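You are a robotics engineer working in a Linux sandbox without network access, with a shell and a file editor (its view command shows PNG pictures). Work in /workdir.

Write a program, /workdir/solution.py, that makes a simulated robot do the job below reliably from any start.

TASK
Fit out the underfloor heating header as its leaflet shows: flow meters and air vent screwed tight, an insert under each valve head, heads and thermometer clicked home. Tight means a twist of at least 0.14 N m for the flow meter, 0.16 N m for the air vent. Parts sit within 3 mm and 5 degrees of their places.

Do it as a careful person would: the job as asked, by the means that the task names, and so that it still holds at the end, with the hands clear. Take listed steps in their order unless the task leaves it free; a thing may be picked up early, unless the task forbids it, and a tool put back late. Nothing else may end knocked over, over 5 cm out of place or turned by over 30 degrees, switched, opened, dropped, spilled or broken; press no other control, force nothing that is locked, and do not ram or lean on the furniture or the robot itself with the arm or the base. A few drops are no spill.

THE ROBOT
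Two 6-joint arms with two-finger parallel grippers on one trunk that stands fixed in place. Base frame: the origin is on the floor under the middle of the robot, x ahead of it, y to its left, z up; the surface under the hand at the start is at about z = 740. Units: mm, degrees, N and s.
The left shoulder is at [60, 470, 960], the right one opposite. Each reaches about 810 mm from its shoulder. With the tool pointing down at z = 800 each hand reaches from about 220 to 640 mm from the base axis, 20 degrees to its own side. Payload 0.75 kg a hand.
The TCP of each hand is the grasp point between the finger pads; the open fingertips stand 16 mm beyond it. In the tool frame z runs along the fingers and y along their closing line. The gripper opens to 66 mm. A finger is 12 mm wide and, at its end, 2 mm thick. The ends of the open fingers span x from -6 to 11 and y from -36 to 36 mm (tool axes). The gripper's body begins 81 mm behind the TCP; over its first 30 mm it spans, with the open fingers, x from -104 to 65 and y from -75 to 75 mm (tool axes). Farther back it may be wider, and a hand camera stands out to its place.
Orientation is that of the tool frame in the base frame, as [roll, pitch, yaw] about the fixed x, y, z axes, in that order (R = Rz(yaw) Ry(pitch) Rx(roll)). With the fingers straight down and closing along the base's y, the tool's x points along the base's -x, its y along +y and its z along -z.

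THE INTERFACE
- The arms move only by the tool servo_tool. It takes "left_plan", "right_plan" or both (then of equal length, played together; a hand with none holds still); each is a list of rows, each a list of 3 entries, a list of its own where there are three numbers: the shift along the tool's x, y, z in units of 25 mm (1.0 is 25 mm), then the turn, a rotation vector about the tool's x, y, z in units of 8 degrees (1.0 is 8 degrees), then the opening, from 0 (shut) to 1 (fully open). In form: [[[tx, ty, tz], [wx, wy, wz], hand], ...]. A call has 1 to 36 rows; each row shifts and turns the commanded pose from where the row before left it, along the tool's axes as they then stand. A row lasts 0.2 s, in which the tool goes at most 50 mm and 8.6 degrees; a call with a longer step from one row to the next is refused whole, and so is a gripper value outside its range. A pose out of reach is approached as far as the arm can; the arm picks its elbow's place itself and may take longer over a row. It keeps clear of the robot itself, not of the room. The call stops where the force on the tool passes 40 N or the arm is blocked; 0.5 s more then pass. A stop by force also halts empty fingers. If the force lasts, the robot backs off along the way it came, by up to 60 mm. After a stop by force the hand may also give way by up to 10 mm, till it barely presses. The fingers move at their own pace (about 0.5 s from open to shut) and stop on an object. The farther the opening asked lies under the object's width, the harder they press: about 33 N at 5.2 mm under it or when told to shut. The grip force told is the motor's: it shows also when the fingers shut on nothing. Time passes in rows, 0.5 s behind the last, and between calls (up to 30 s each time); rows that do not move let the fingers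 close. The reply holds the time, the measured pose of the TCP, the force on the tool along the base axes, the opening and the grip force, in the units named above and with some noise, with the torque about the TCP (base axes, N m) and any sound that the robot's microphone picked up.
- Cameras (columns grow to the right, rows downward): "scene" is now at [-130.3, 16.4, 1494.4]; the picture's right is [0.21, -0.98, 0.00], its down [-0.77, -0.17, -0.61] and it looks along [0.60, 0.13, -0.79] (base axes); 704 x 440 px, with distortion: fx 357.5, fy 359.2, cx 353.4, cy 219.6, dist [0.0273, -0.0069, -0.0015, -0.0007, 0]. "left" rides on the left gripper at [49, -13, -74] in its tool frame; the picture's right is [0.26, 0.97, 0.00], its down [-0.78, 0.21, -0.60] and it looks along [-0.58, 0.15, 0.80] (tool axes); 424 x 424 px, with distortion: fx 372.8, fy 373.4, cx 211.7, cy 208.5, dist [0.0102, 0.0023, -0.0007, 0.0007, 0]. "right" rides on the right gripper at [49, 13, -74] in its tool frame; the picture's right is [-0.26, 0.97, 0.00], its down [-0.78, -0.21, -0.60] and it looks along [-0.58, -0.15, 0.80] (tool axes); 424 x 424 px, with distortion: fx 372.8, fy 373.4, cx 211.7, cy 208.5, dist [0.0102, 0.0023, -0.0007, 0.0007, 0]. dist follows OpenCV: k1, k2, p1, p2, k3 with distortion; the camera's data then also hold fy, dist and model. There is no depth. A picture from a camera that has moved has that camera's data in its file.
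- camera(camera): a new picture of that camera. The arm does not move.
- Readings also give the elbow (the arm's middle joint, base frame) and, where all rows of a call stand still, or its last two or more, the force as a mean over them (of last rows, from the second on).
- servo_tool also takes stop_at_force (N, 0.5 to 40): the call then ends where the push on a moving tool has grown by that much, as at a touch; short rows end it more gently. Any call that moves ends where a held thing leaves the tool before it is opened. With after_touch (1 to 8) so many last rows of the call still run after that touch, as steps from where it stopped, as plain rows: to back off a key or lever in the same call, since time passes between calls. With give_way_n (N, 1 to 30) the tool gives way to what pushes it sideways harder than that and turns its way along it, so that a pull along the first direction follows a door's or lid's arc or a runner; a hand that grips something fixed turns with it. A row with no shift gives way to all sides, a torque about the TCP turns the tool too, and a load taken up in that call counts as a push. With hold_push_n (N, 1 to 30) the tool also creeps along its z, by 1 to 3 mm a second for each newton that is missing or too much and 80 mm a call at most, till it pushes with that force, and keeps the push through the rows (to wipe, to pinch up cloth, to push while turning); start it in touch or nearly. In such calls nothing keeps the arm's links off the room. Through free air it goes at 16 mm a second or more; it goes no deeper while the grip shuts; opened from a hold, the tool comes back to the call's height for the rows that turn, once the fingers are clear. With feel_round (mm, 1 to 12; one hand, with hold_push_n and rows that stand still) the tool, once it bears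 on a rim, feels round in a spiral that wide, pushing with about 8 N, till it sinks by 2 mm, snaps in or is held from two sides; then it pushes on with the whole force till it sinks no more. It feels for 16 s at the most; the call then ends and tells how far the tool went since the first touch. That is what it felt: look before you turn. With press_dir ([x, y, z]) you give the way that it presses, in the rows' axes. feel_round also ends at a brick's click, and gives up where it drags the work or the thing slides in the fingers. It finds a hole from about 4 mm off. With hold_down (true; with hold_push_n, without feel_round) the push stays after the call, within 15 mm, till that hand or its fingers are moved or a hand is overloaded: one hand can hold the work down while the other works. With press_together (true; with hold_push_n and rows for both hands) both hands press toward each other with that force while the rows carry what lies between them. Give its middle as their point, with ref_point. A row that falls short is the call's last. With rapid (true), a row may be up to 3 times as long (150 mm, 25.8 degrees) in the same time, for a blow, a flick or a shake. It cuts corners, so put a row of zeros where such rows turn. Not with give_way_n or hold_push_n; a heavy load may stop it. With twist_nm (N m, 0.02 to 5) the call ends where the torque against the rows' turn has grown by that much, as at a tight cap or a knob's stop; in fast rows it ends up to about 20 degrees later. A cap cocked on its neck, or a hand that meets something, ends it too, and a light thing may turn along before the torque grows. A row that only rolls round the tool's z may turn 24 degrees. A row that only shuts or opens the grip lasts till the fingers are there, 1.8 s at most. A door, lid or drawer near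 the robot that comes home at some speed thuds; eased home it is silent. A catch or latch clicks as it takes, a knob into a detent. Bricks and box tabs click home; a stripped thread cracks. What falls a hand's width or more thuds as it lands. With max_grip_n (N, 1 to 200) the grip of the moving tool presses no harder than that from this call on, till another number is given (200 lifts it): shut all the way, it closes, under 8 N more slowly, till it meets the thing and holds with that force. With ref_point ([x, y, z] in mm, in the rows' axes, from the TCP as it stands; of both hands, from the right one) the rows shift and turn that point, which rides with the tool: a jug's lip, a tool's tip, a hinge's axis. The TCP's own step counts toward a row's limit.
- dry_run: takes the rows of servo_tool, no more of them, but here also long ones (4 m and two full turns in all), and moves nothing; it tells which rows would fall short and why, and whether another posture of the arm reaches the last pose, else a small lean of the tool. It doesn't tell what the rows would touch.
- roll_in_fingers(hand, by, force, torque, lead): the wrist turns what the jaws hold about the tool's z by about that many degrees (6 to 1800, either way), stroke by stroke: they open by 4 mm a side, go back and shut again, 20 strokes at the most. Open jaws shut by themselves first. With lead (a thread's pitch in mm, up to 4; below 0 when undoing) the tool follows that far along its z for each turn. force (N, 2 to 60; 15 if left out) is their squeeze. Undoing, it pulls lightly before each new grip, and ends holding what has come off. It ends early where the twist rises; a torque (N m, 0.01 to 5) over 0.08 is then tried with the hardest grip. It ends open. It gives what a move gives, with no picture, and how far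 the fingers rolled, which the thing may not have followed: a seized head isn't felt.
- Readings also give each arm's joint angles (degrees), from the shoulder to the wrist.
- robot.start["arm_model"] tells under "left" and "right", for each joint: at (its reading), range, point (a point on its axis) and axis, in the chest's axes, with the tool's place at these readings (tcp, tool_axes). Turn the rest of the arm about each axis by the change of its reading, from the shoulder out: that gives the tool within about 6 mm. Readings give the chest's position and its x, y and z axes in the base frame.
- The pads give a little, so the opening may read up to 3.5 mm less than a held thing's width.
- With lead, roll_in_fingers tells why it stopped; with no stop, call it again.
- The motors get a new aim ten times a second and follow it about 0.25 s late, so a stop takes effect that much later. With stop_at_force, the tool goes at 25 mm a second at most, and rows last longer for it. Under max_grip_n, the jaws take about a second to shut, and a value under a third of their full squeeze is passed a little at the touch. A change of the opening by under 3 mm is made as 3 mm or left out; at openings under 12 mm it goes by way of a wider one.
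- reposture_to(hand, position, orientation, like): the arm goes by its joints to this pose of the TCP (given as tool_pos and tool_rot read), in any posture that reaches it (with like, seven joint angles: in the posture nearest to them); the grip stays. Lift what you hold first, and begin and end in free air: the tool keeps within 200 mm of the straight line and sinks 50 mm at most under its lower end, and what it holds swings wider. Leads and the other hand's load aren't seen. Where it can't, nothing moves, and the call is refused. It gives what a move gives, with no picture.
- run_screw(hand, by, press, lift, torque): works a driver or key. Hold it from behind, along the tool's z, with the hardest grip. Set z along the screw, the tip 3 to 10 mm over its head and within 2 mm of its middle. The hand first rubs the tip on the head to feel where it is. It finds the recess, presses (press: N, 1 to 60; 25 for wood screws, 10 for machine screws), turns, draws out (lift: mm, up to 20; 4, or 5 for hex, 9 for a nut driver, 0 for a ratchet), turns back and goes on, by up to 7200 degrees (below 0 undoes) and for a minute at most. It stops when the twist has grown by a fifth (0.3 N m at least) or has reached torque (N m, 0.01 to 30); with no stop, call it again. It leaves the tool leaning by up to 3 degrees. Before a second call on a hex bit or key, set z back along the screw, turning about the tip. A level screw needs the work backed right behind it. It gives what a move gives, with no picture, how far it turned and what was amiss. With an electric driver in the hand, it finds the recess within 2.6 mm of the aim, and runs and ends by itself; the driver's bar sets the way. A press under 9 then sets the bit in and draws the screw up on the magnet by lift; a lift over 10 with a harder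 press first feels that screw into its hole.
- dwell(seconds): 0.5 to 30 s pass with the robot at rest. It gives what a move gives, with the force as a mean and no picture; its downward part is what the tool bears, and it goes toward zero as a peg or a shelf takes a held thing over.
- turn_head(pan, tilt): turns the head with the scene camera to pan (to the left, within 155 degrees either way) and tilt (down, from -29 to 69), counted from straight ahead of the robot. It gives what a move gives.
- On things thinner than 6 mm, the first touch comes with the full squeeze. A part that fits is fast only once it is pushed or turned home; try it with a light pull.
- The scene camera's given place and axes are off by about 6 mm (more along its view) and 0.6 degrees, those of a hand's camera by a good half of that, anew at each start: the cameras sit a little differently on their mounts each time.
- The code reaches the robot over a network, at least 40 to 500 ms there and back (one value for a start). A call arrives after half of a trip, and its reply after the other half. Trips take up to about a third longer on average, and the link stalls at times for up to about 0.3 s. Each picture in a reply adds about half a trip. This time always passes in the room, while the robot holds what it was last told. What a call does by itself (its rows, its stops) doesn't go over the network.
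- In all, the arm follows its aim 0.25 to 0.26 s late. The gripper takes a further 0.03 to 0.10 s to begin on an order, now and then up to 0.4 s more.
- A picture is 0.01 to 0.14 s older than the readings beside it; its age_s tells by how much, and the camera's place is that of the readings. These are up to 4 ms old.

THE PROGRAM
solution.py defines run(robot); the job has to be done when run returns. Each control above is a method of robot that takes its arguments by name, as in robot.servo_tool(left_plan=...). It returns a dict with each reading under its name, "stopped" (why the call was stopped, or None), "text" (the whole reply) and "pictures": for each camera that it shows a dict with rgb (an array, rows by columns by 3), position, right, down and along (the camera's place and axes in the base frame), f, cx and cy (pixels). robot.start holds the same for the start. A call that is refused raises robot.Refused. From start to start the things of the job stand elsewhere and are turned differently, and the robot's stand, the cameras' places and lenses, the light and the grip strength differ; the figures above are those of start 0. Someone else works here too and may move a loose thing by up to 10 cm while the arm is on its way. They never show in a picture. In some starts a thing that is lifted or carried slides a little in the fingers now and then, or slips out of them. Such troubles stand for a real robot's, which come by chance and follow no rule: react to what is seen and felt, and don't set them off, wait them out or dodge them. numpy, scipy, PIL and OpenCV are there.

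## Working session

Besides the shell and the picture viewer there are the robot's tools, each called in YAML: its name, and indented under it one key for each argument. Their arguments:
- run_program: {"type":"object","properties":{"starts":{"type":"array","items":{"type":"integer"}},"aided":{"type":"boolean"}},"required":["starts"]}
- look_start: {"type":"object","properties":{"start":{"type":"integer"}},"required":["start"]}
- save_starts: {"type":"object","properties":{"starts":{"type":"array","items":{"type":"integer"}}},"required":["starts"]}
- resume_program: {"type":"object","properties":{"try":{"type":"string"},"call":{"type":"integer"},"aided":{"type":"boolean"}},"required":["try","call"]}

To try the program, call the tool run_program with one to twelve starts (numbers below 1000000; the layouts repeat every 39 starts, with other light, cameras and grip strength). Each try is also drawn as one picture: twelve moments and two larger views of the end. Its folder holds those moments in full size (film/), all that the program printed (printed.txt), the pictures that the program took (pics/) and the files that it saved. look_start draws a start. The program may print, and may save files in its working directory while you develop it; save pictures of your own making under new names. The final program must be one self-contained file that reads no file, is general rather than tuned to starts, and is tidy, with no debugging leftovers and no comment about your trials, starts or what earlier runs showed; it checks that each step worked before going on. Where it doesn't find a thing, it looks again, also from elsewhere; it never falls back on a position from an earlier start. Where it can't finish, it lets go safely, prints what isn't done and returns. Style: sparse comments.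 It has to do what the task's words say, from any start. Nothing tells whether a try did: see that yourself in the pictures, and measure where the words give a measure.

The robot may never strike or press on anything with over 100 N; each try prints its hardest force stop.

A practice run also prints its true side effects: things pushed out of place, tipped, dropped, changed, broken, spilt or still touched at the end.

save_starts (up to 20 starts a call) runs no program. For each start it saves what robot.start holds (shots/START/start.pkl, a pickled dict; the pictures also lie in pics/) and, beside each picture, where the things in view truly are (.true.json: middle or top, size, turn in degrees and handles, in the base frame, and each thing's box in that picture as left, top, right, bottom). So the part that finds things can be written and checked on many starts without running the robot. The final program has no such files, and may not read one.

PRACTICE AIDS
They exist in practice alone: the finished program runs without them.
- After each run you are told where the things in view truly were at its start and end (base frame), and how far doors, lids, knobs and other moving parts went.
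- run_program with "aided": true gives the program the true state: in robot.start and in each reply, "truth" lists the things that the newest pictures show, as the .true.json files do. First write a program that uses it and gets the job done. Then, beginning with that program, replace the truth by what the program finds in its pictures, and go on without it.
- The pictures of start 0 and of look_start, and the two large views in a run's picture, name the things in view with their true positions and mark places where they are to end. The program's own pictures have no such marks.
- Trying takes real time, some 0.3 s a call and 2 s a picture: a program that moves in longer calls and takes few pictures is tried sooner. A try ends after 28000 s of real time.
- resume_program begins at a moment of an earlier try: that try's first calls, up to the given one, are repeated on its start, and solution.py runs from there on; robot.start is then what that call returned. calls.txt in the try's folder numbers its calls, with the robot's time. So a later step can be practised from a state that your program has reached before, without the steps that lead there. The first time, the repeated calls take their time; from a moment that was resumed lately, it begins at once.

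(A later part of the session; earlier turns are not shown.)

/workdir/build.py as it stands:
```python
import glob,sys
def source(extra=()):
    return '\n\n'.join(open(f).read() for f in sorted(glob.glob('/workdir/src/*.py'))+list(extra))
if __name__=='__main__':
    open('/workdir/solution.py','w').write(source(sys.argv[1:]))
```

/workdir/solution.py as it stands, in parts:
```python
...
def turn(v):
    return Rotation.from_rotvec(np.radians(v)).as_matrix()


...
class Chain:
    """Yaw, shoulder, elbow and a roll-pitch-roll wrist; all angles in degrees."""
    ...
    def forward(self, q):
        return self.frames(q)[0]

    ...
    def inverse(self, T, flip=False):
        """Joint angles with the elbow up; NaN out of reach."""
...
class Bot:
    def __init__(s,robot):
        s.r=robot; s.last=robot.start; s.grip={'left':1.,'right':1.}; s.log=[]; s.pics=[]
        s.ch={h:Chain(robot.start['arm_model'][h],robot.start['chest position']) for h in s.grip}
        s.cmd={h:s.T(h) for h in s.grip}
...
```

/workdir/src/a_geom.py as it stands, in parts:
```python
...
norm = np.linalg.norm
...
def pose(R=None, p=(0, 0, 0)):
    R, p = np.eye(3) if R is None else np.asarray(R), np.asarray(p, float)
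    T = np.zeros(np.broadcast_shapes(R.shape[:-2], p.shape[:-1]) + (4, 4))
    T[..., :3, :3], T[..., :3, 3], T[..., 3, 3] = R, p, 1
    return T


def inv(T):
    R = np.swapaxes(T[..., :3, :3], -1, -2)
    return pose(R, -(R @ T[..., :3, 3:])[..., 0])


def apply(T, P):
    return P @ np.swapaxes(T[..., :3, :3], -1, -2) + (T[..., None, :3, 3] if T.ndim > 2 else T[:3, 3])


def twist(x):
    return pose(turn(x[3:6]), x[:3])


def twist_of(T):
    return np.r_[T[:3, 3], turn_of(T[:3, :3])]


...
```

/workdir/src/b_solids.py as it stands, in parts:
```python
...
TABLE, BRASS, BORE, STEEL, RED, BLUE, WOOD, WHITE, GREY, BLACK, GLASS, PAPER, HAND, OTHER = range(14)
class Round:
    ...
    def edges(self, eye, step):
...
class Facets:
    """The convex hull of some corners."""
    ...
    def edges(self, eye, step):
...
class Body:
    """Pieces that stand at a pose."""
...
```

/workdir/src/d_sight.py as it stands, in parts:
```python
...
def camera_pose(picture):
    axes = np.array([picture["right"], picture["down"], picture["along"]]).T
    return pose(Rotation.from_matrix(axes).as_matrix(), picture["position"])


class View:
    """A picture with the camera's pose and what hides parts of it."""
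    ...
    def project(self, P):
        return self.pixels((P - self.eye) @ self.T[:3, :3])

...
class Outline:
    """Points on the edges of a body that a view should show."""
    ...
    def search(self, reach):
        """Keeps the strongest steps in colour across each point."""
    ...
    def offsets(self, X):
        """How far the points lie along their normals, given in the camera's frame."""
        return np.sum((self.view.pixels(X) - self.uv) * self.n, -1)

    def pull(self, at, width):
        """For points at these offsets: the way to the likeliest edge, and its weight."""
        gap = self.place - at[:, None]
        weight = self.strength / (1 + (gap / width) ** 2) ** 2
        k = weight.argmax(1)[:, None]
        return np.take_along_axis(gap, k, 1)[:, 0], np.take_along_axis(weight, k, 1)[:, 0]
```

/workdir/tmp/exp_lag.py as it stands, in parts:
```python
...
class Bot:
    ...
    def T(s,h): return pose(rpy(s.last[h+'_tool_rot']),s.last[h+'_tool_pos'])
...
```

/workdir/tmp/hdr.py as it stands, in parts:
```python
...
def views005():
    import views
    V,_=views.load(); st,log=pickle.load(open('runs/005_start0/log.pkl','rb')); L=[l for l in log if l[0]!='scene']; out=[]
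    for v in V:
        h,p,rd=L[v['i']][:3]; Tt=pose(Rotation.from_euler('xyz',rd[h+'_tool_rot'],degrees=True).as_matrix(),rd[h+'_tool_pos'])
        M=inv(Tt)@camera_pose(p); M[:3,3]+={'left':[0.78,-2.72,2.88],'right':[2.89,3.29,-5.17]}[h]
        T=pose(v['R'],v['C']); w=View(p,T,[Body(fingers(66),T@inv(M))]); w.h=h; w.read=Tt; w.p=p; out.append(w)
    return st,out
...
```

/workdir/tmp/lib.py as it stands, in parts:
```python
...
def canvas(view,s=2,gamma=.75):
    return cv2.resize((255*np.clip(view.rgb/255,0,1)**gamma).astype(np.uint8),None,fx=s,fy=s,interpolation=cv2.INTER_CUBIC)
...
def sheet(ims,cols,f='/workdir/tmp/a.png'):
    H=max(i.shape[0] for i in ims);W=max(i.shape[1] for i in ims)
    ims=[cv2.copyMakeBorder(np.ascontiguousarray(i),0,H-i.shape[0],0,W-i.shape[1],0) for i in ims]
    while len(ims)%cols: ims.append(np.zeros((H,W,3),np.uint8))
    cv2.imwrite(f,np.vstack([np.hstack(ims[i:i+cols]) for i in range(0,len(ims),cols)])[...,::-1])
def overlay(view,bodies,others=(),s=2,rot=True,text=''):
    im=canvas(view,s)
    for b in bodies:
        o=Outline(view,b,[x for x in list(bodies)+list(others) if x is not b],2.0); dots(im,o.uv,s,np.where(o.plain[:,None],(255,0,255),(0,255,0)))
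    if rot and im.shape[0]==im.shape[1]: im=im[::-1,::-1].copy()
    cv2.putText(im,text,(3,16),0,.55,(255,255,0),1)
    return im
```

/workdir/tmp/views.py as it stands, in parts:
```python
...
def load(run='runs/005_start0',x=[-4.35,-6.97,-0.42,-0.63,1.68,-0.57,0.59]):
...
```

View /workdir/tmp/a.png

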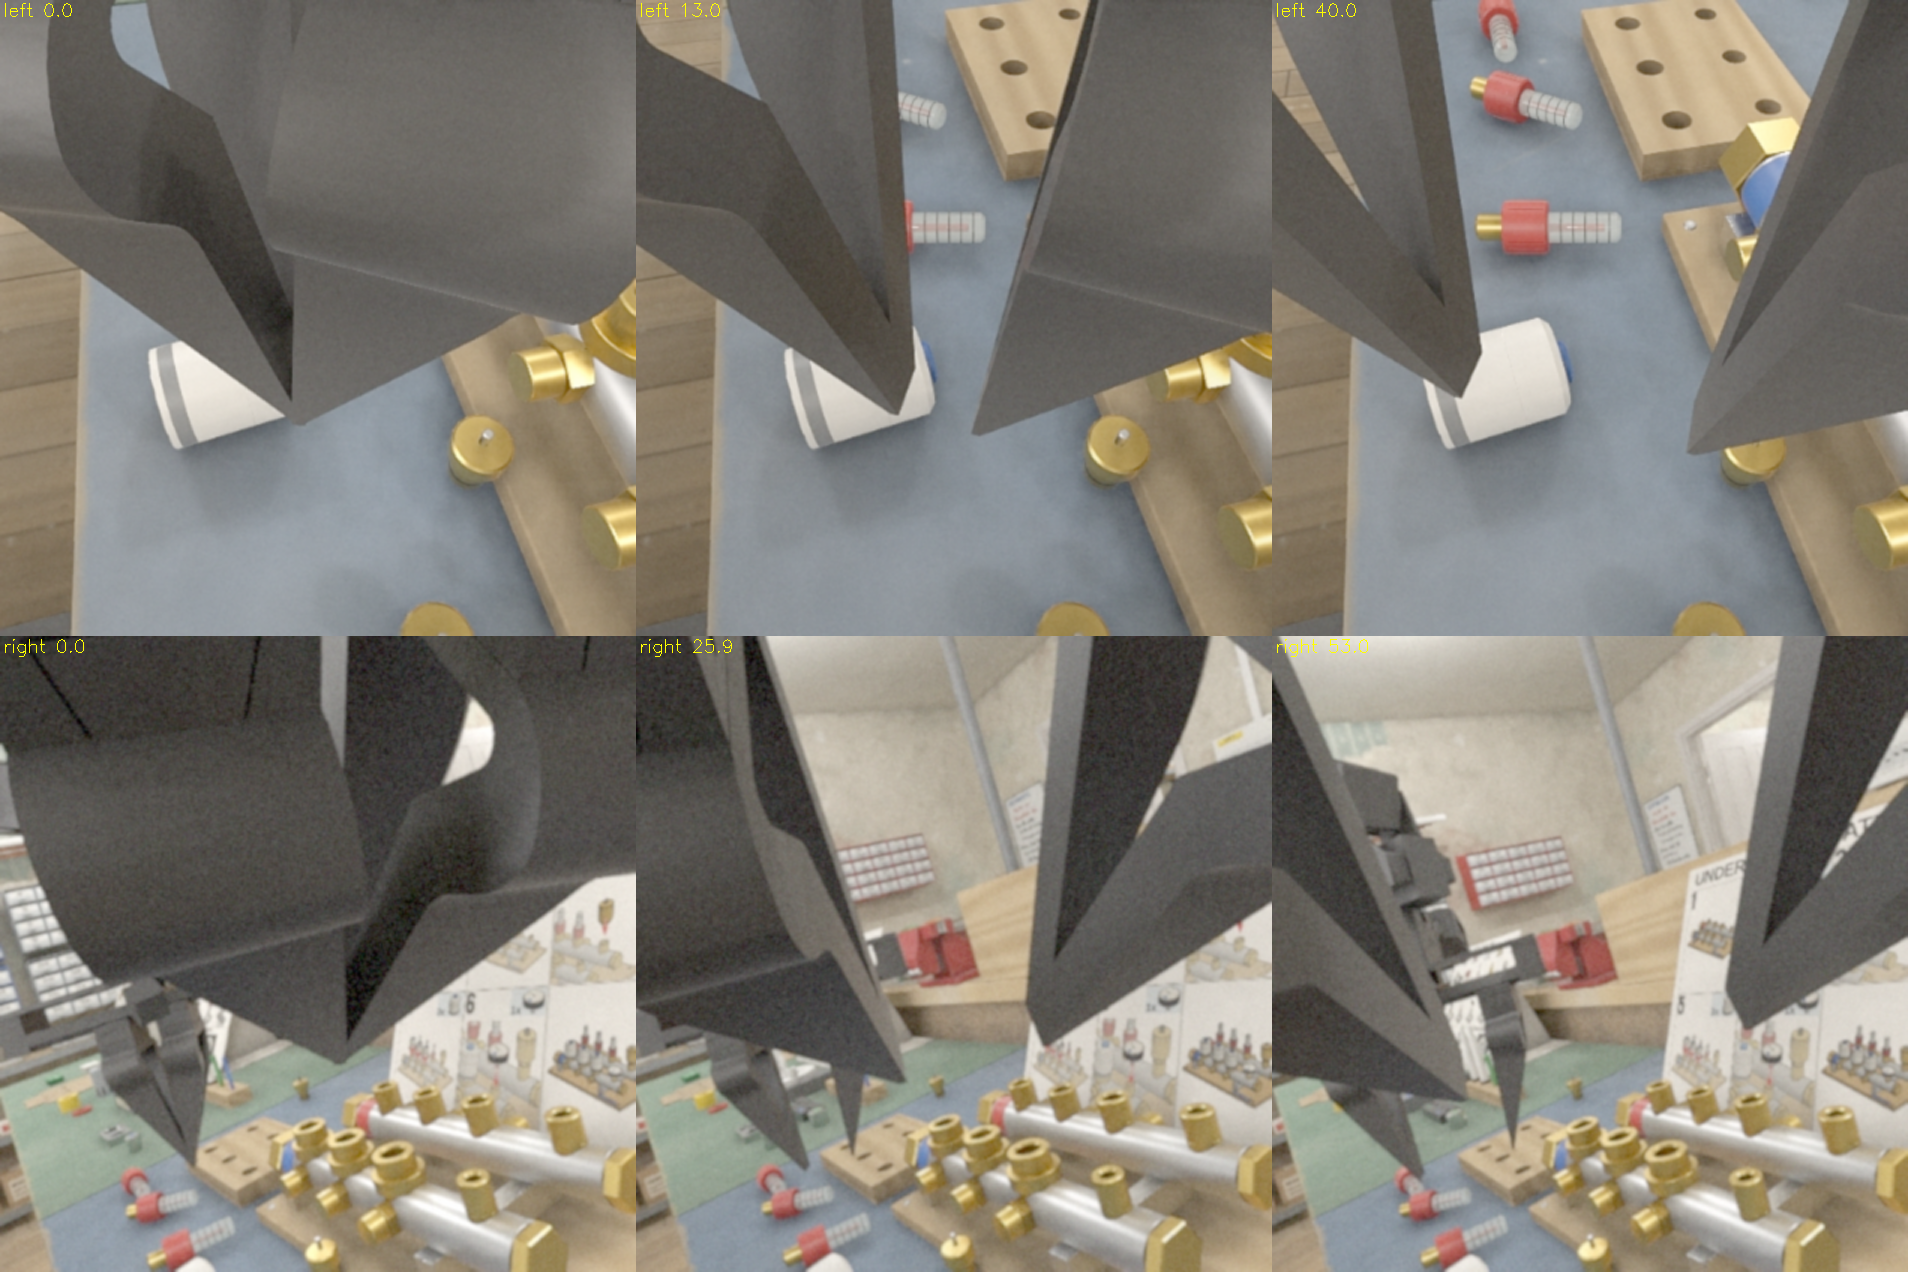

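```bash
cd /workdir && cat > tmp/ba.py <<'EOF'
def bundle(make,d,items,free,sched,prior=.02,pose_prior=[1e-2]*6,keep=None):
    views,poses=items
    d=dict(d); keys=[k for k in d if k in free]; P0=[p.copy() for p in poses]
    for reach,width,cam in sched:
        rec=[]; cache={}
        for vi,(v,pi,others) in enumerate(views):
            arg=getattr(v,'arg',())
            if arg not in cache:
                base=make(d,*arg); alt=[make({**d,k:d[k]+1e-3},*arg) for k in keys]
                cache[arg]=base,alt,[[type(a)==type(b) and (np.array_equal(a.corners,b.corners) if isinstance(a,Facets) else (np.array_equal(a.z,b.z) and np.array_equal(a.r,b.r) and np.array_equal(a.at,b.at) and a.mouth==b.mouth)) for a,b in zip(base,A)] for A in alt]
            base,alt,same=cache[arg]
            B=Body(base,poses[pi]); o=Outline(v,B,others); 
            if keep: k=keep(o)
            o.search(reach); eye=apply(inv(B.T),v.eye); M=inv(v.T)@B.T
            if keep: o.strength*=k[:,None]
            steps=[4.0*max(norm(eye-p.middle),40)/v.f[0] for p in base]; Pb=[p.edges(eye,s)[0] for p,s in zip(base,steps)]
            J=[]
            for A,sm in zip(alt,same):
                Q=[]
                for p,s,b,e in zip(A,steps,Pb,sm):
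                    q=b if e else p.edges(eye,s)[0]; Q.append(q if q.shape==b.shape and (not len(q) or np.abs(q-b).max()<.01) else b)
                J.append(o.offsets(apply(M,np.vstack(Q)[o.index]))/1e-3)
            Jp=[o.offsets(apply(M@twist(e*1e-3),o.P))/1e-3 for e in np.eye(6)]
            rec.append((o,np.array(J).T.reshape(len(o.P),len(keys)),np.array(Jp).T,pi))
        nk=len(keys); n=nk+6*len(poses)+6*len(views); x=np.zeros(n)
        x0=np.r_[[0]*nk,np.concatenate([twist_of(inv(a)@b) for a,b in zip(P0,poses)]),[0]*6*len(views)]
        for it in range(12):
            w_=width*(1-it/16); H=np.zeros((n,n)); g=np.zeros(n); tot=0;cnt=0
            for vi,(o,J,Jp,pi) in enumerate(rec):
                ix=np.r_[:nk,nk+6*pi:nk+6*pi+6,nk+6*len(poses)+6*vi:nk+6*len(poses)+6*vi+6]; A=np.hstack([J,Jp,Jp])
                gap,w=o.pull(A@x[ix],w_); H[np.ix_(ix,ix)]+=A.T@(A*w[:,None]); g[ix]+=A.T@(w*gap); tot+=w.sum();cnt+=len(w)
            pr=np.r_[[prior]*nk,list(pose_prior)*len(poses),list(np.broadcast_to(cam,6))*len(views)]
            x+=np.linalg.solve(H+np.diag(pr),g-pr*(x+x0))
        for k,e in zip(keys,x): d[k]+=e
        for i in range(len(poses)): poses[i]=poses[i]@twist(x[nk+6*i:nk+6*i+6])
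        for vi,(v,pi,_) in enumerate(views):
            D=poses[pi]@twist(x[nk+6*len(poses)+6*vi:][:6])@inv(poses[pi]); v.T=inv(D)@v.T
            for c in v.cover: c.T=inv(D)@c.T
        print('score',round(tot/cnt,3),end='; ',flush=True)
    sd=np.sqrt(np.diag(np.linalg.inv(H+np.diag(pr))))[:nk]
    print('\n'+', '.join(f'{k}={d[k]:.2f}'+(f'(?{s:.1f})' if s>.3 else '') for k,s in zip(keys,sd)))
    return d
def rd(r,h): return pose(Rotation.from_euler('xyz',r[h+'_tool_rot'],degrees=True).as_matrix(),r[h+'_tool_pos'])
EOF
cat > tmp/fing3.py <<'EOF'
exec(open('tmp/lib.py').read()); exec(open('tmp/ba.py').read())
def make(d,w):
    g=type('G',(),d); P=[]
    for s in(1,-1):
        f=lambda k:(g.zt,g.x0,g.x1,g.t) if k==0 else (-40,g.b0,g.b1,g.tb)
        P.append(Facets(HAND,[(x,s*(w/2+g.gap+y),z) for z,a,b,t in(f(0),f(1)) for x in(a,b) for y in(0,t)]))
    return P
d=dict(zt=15,x0=-.5,x1=9.5,t=1.5,b0=-12,b1=23,tb=18,gap=0)
views=[];poses=[]
st,log,pics=pickle.load(open(f'runs/007_start0/log.pkl','rb'))
for h in('left','right'):
    M=inv(rd(st,h))@camera_pose(st['pictures'][h]); poses.append(np.eye(4))
    for c,p,r in [x for x in pics if x[0]==h][-7:]:
        if r[h+'_grip_width']>10: v=View(p,M); v.arg=(r[h+'_grip_width'],); views.append((v,len(poses)-1,[]))
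poses[0]=pose(None,[-.8,2.7,-2.9]); poses[1]=pose(None,[-2.9,-3.3,5.2]); n0=len(views)
keep=lambda o:(o.stuff[0]!=o.stuff[1])*2.5
d=bundle(make,d,(views,poses),set(d)-{'zt','x1'},[(20,12,1e6),(12,8,1e6),(8,4,1e6),(4,2,1e6),(3,1.5,1e6)],prior=.3,pose_prior=[.05,.05,.05,3,3,3],keep=keep)
for p in poses: print(twist_of(p))
sheet([overlay(v,[Body(make(d,*v.arg),poses[i])],s=1.4,text=str(v.arg)) for v,i,_ in views[:n0]],4)
pickle.dump(d,open('tmp/fing3.pkl','wb'))
EOF
python3 tmp/fing3.py
```

```text
score 0.412; score 0.386; score 0.31; score 0.234; score 0.205; 
x0=-0.30, t=1.41, b0=-12.82, b1=20.66, tb=21.73, gap=0.28
[-2.22  2.96 -0.91 -0.48 -1.77 -0.3 ]
[-4.4  -2.76  6.58  0.68 -1.46 -0.07]
```

View /workdir/tmp/a.png

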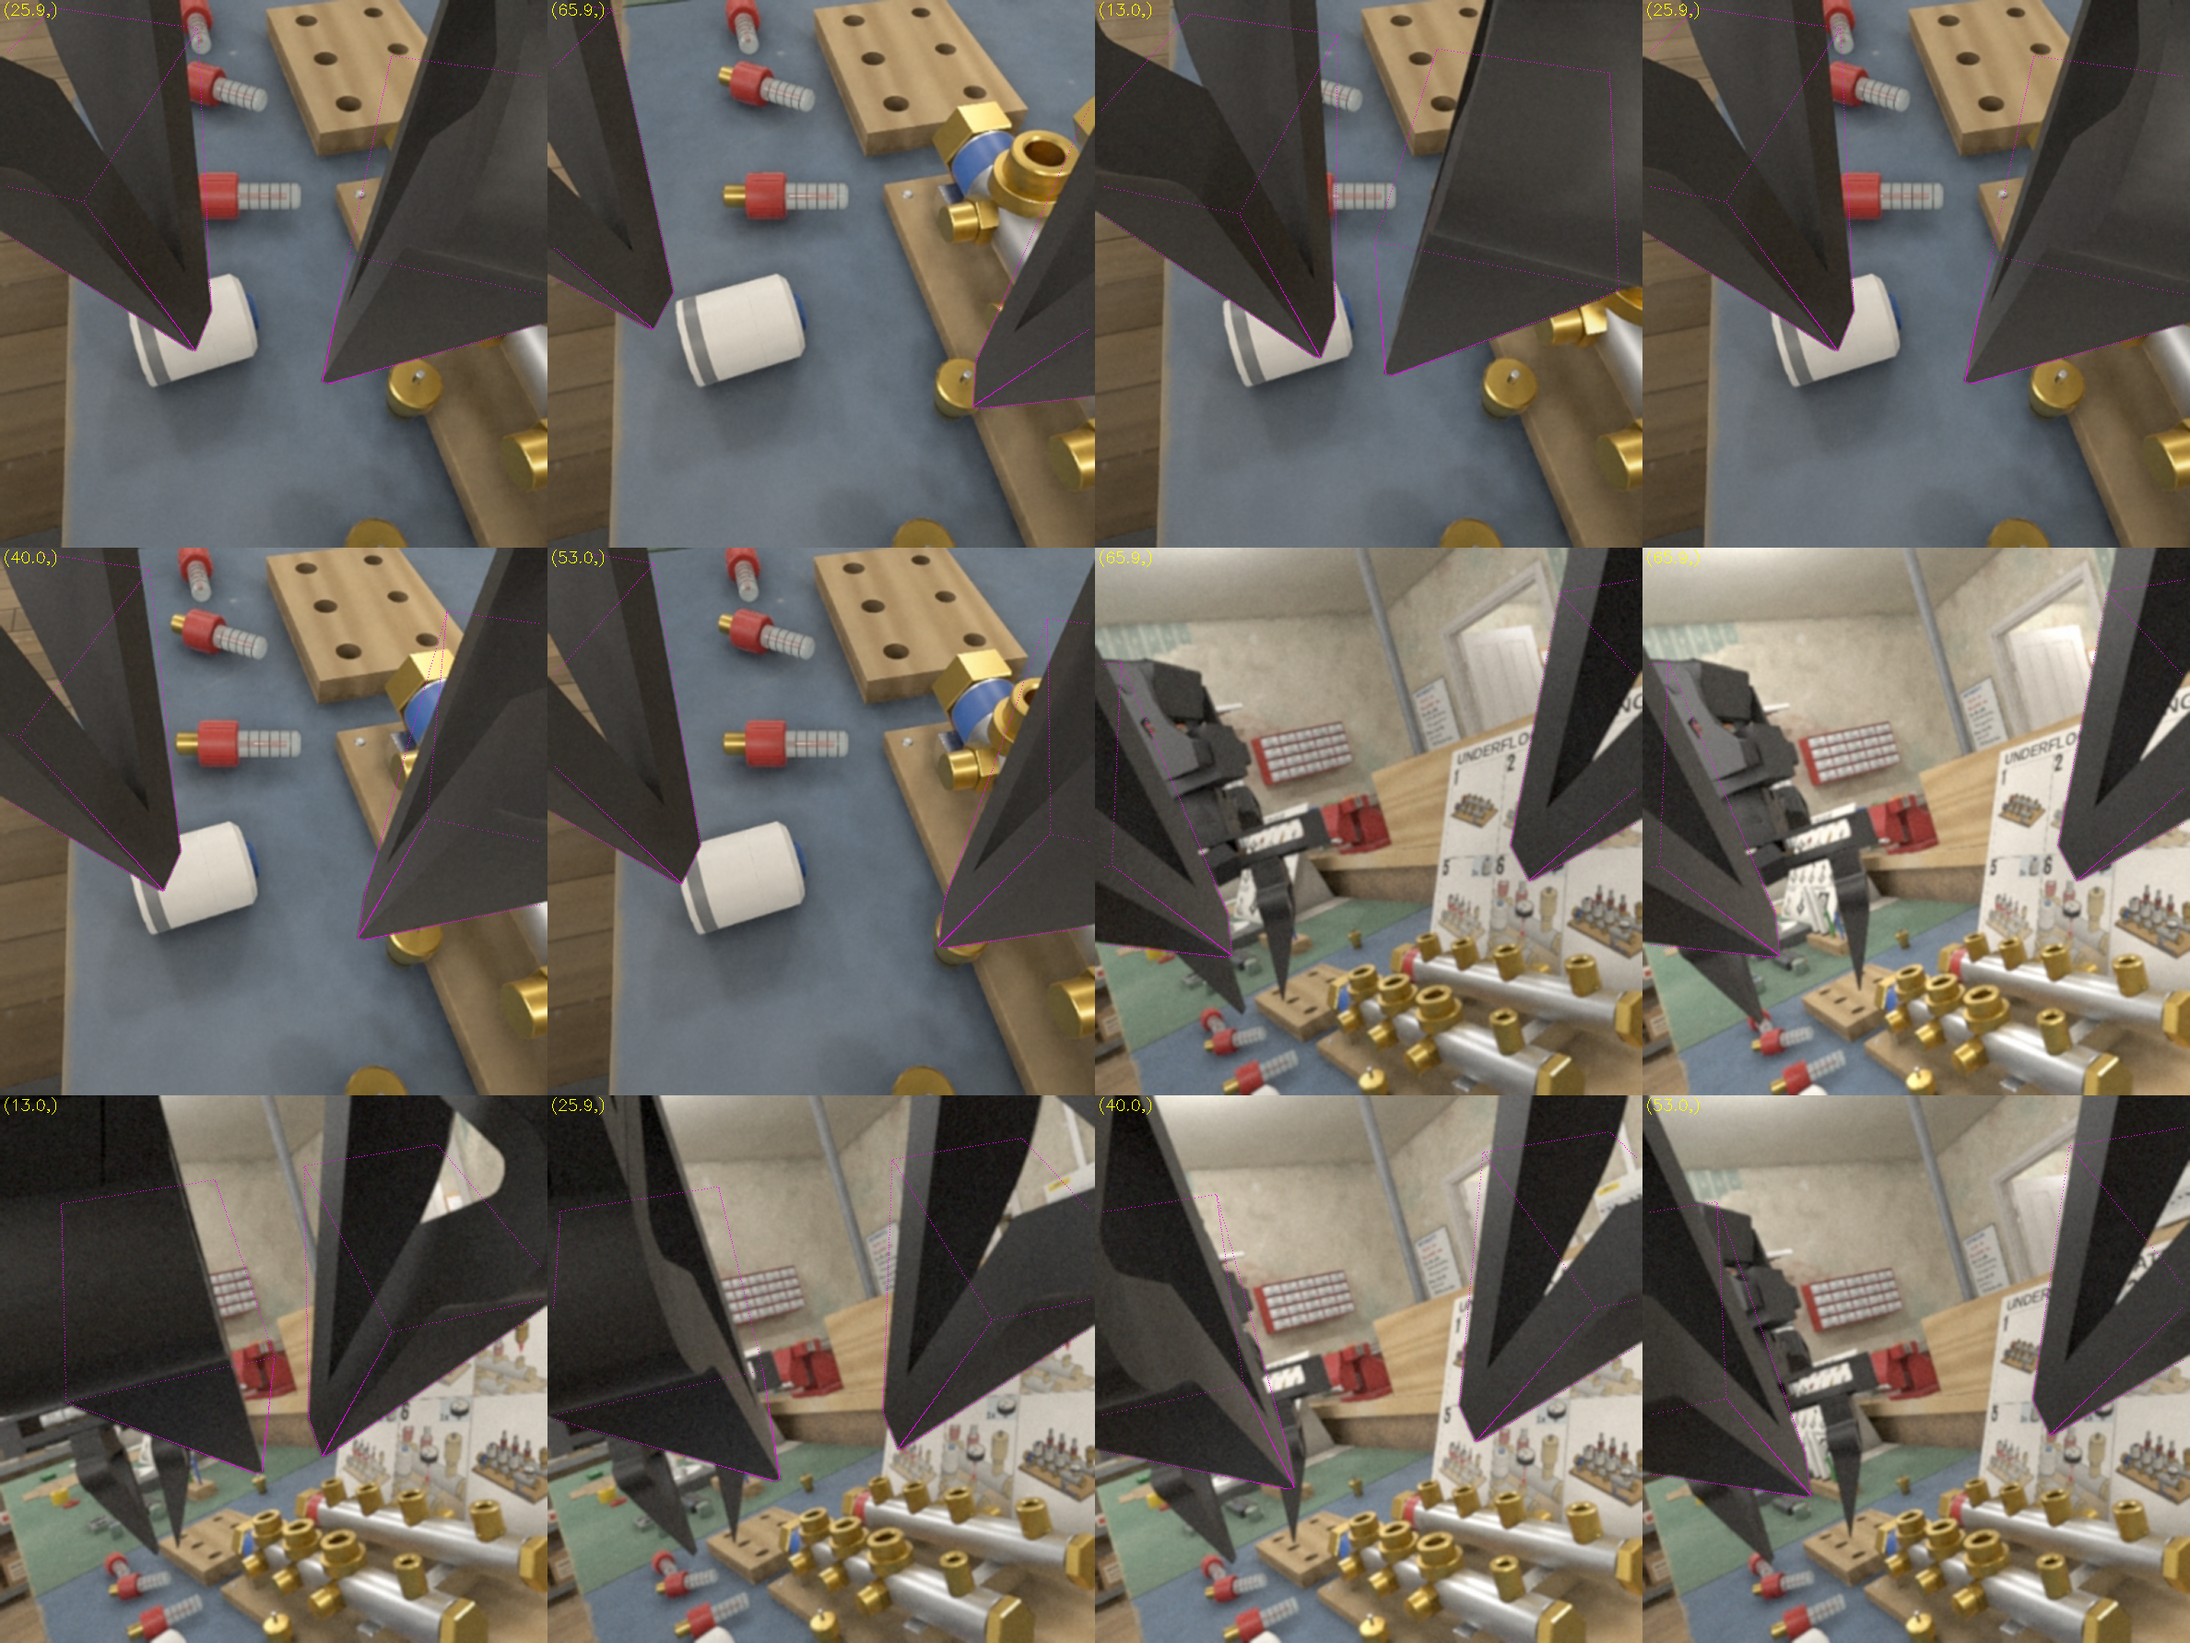

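```bash
cd /workdir && python3 - <<'EOF'
s=open('tmp/fing3.py').read()
s=s.replace("""        f=lambda k:(g.zt,g.x0,g.x1,g.t) if k==0 else (-40,g.b0,g.b1,g.tb)
        P.append(Facets(HAND,[(x,s*(w/2+g.gap+y),z) for z,a,b,t in(f(0),f(1)) for x in(a,b) for y in(0,t)]))""",
"""        P.append(Facets(HAND,[(x,s*(w/2+y),z) for z,a,b,t in((g.zt,g.x0,g.x1,(g.gap,g.t)),(-36,g.b0,g.b1,(g.gb,g.tb))) for x in(a,b) for y in t]))""")
s=s.replace("gap=0)","gap=0,gb=2)").replace("keep=lambda o:(o.stuff[0]!=o.stuff[1])*2.5","keep=lambda o:(o.stuff[0]!=o.stuff[1])*2.5*(o.P[:,2]>-35.5)")
s=s.replace("pose_prior=[.05,.05,.05,3,3,3]","pose_prior=[.05,.05,.05,30,30,30]")
s+='''
P=[]
for k in range(40):
    st=pickle.load(open(f'shots/{k}/start.pkl','rb'))
    for h in('left','right'):
        v=View(st['pictures'][h],inv(rd(st,h))@camera_pose(st['pictures'][h])); v.arg=(st[h+'_grip_width'],); ps=[np.eye(4)]
        import io,contextlib
        with contextlib.redirect_stdout(io.StringIO()): bundle(make,d,([(v,0,[])],ps),set(),[(40,30,1e6),(20,12,1e6),(8,4,1e6),(4,2,1e6),(3,1.5,1e6)],pose_prior=[.05,.05,.05,30,30,30],keep=keep)
        P.append(twist_of(ps[0]))
P=np.array(P); print(P[:12]); print(np.median(P[::2],0),np.median(P[1::2],0),P.std(0))
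'''
open('tmp/fing3.py','w').write(s)
EOF
python3 tmp/fing3.py
```

```text
score 0.448; score 0.445; score 0.423; score 0.371; score 0.339; 
x0=-0.41, t=1.82, b0=-18.56, b1=19.68, tb=24.42, gap=-0.02, gb=5.03
[-2.23  3.18 -1.65  0.3  -0.16 -0.  ]
[-4.42 -2.97  5.85  0.02  0.12 -0.3 ]
[[-2.19  3.18 -1.67  0.19 -0.06 -0.02]
 [-4.39 -2.94  5.97  0.05  0.08 -0.28]
 [-2.54  5.03  3.58  0.32 -0.01 -0.05]
 [-2.33 -1.33 -1.38  0.07  0.16 -0.18]
 [ 0.58 -1.02 -4.03 -0.01 -0.06  0.27]
 [ 0.43 -0.53  2.04 -0.08  0.14 -0.12]
 [-5.45 -1.11  4.54  0.21 -0.02 -0.02]
 [ 0.35  1.79  7.76  0.09  0.18 -0.05]
 [-2.84  0.92  1.82  0.14 -0.07 -0.06]
 [-0.27  0.49  5.62 -0.08  0.05 -0.11]
 [-0.33 -0.69  0.15  0.14 -0.07  0.07]
 [-4.27  2.51  3.51 -0.27  0.09  0.22]]
[-1.62  1.63  1.59  0.04  0.07  0.1 ] [-1.95 -0.25  2.02 -0.02  0.08 -0.04] [2.55 2.41 3.93 0.13 0.09 0.16]
```

View /workdir/tmp/a.png

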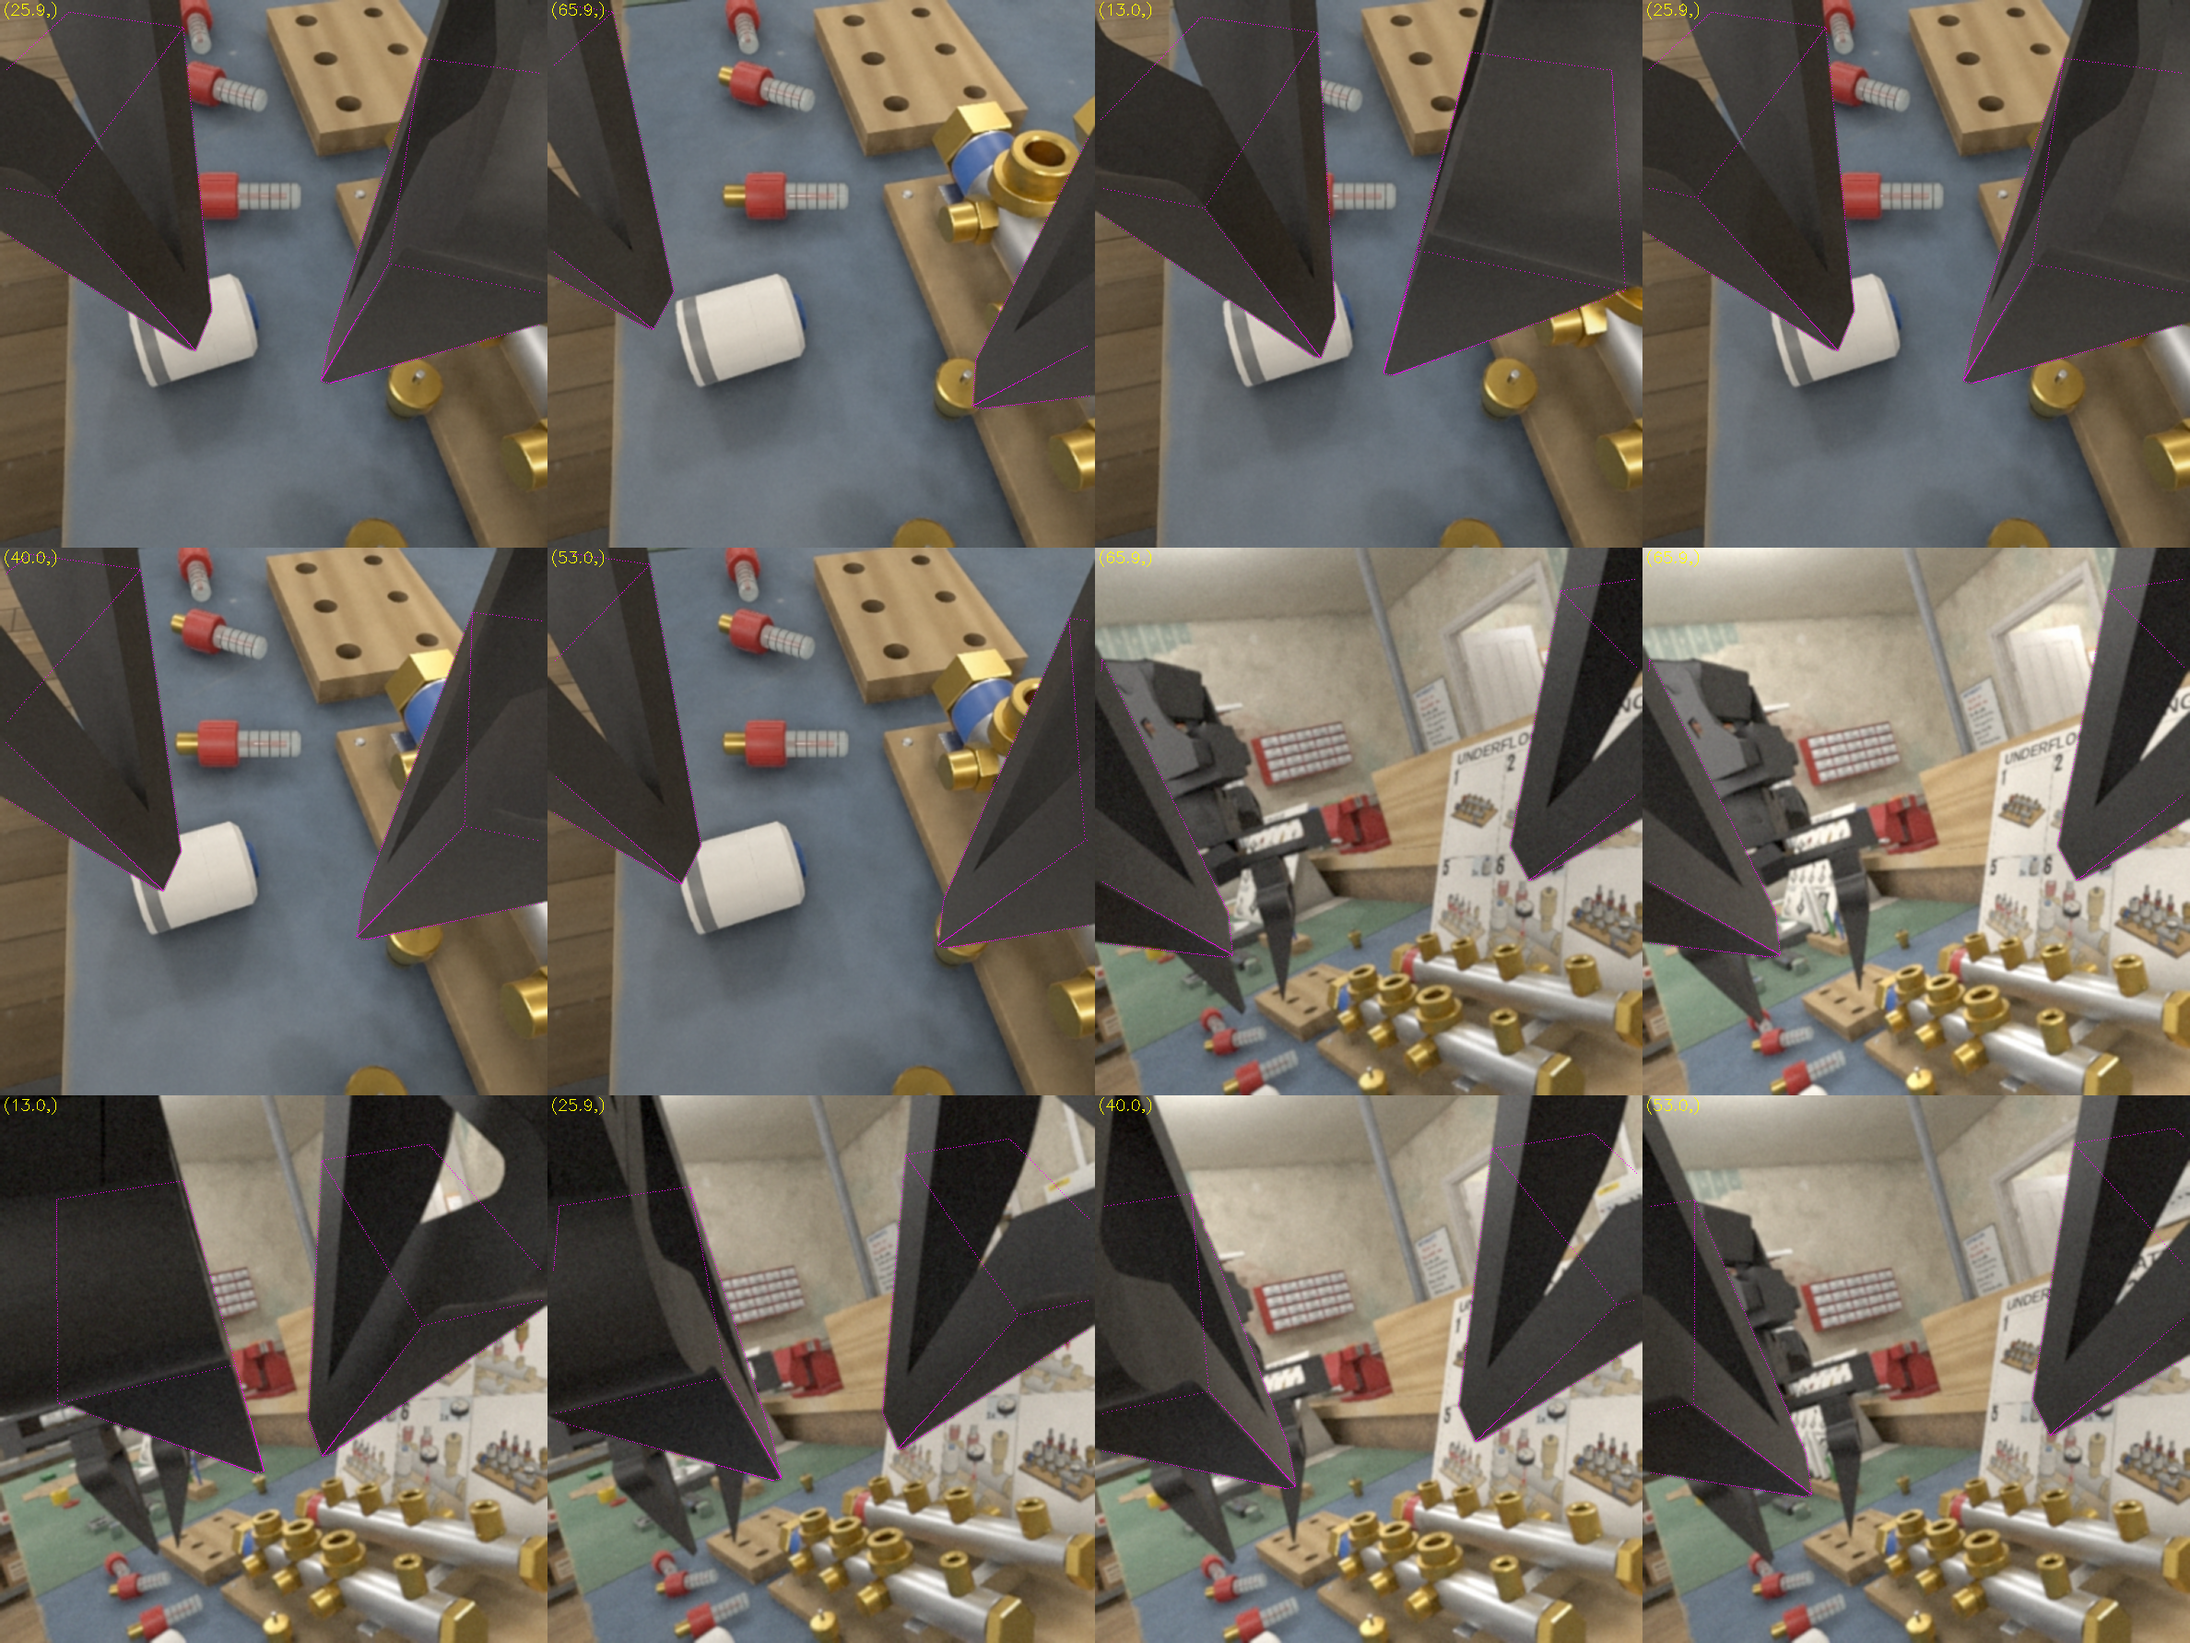

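```bash
cd /workdir
cat > tmp/p1.py <<'EOF'
exec(open('tmp/lib.py').read()); exec(open('tmp/ba.py').read())
st,log=pickle.load(open('runs/006_start0/log.pkl','rb'))
print(len(log)); 
CAL={'left':([-0.45,-0.49,0.51,1.41,-1.45,1.36],[0.78,-2.72,2.88,-0.27,0.11,-0.04]),'right':([-1.87,-0.57,0.21,4.41,0.56,1.4],[2.89,3.29,-5.17,0.09,-0.03,0.92])}
ch={h:Chain(st['arm_model'][h],st['chest position']) for h in CAL}
def fingers(w): return [Facets(HAND,[(x,s*(w/2+y),z) for z,xs,ys in((17,(-3,8),(-.5,2.5)),(-60,(-31,25),(7,36))) for x in xs for y in ys]) for s in(1,-1)]
def mk(h,p,r):
    M=inv(rd(r,h))@camera_pose(p); x=CAL[h][1]; M=pose(turn(x[3:])@M[:3,:3],M[:3,3]+x[:3]); T=ch[h].forward(ch[h].inverse(rd(r,h))+CAL[h][0])
    return View(p,T@M,[Body(fingers(r[h+'_grip_width']),T)])
V=[mk(*l[:3]) for l in log]
if __name__=='__main__':
    print(json.dumps(log[-1][4])[:600])
    seen={}
    for i,l in enumerate(log):
        for t in l[4] or []: seen.setdefault((t['name'],tuple(t['centre'])),[]).append(i)
    for k,v in sorted(seen.items()): print(k,v)
    ims=[]
    for i,c in((17,(363,222,753)),(18,(414,86,758)),(18,(377,31,758)),(20,(377,31,758)),(22,(373,-292,755)),(23,(373,-292,755)),(24,(338,-113,760)),(26,(338,-113,760)),(27,(583,-107,756)),(28,(583,-107,756)),(29,(583,-107,756)),(30,(583,-107,756))):
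        u=V[i].project(np.array(c,float)); im=cv2.getRectSubPix(canvas(V[i],1,.7),(200,200),tuple(map(float,u))); im=cv2.resize(im,None,fx=2.4,fy=2.4,interpolation=cv2.INTER_CUBIC)[::-1,::-1].copy(); cv2.putText(im,str(i),(3,16),0,.6,(255,255,0)); ims.append(im)
    sheet(ims,4)
EOF
python3 tmp/p1.py
```

```text
31
null
```

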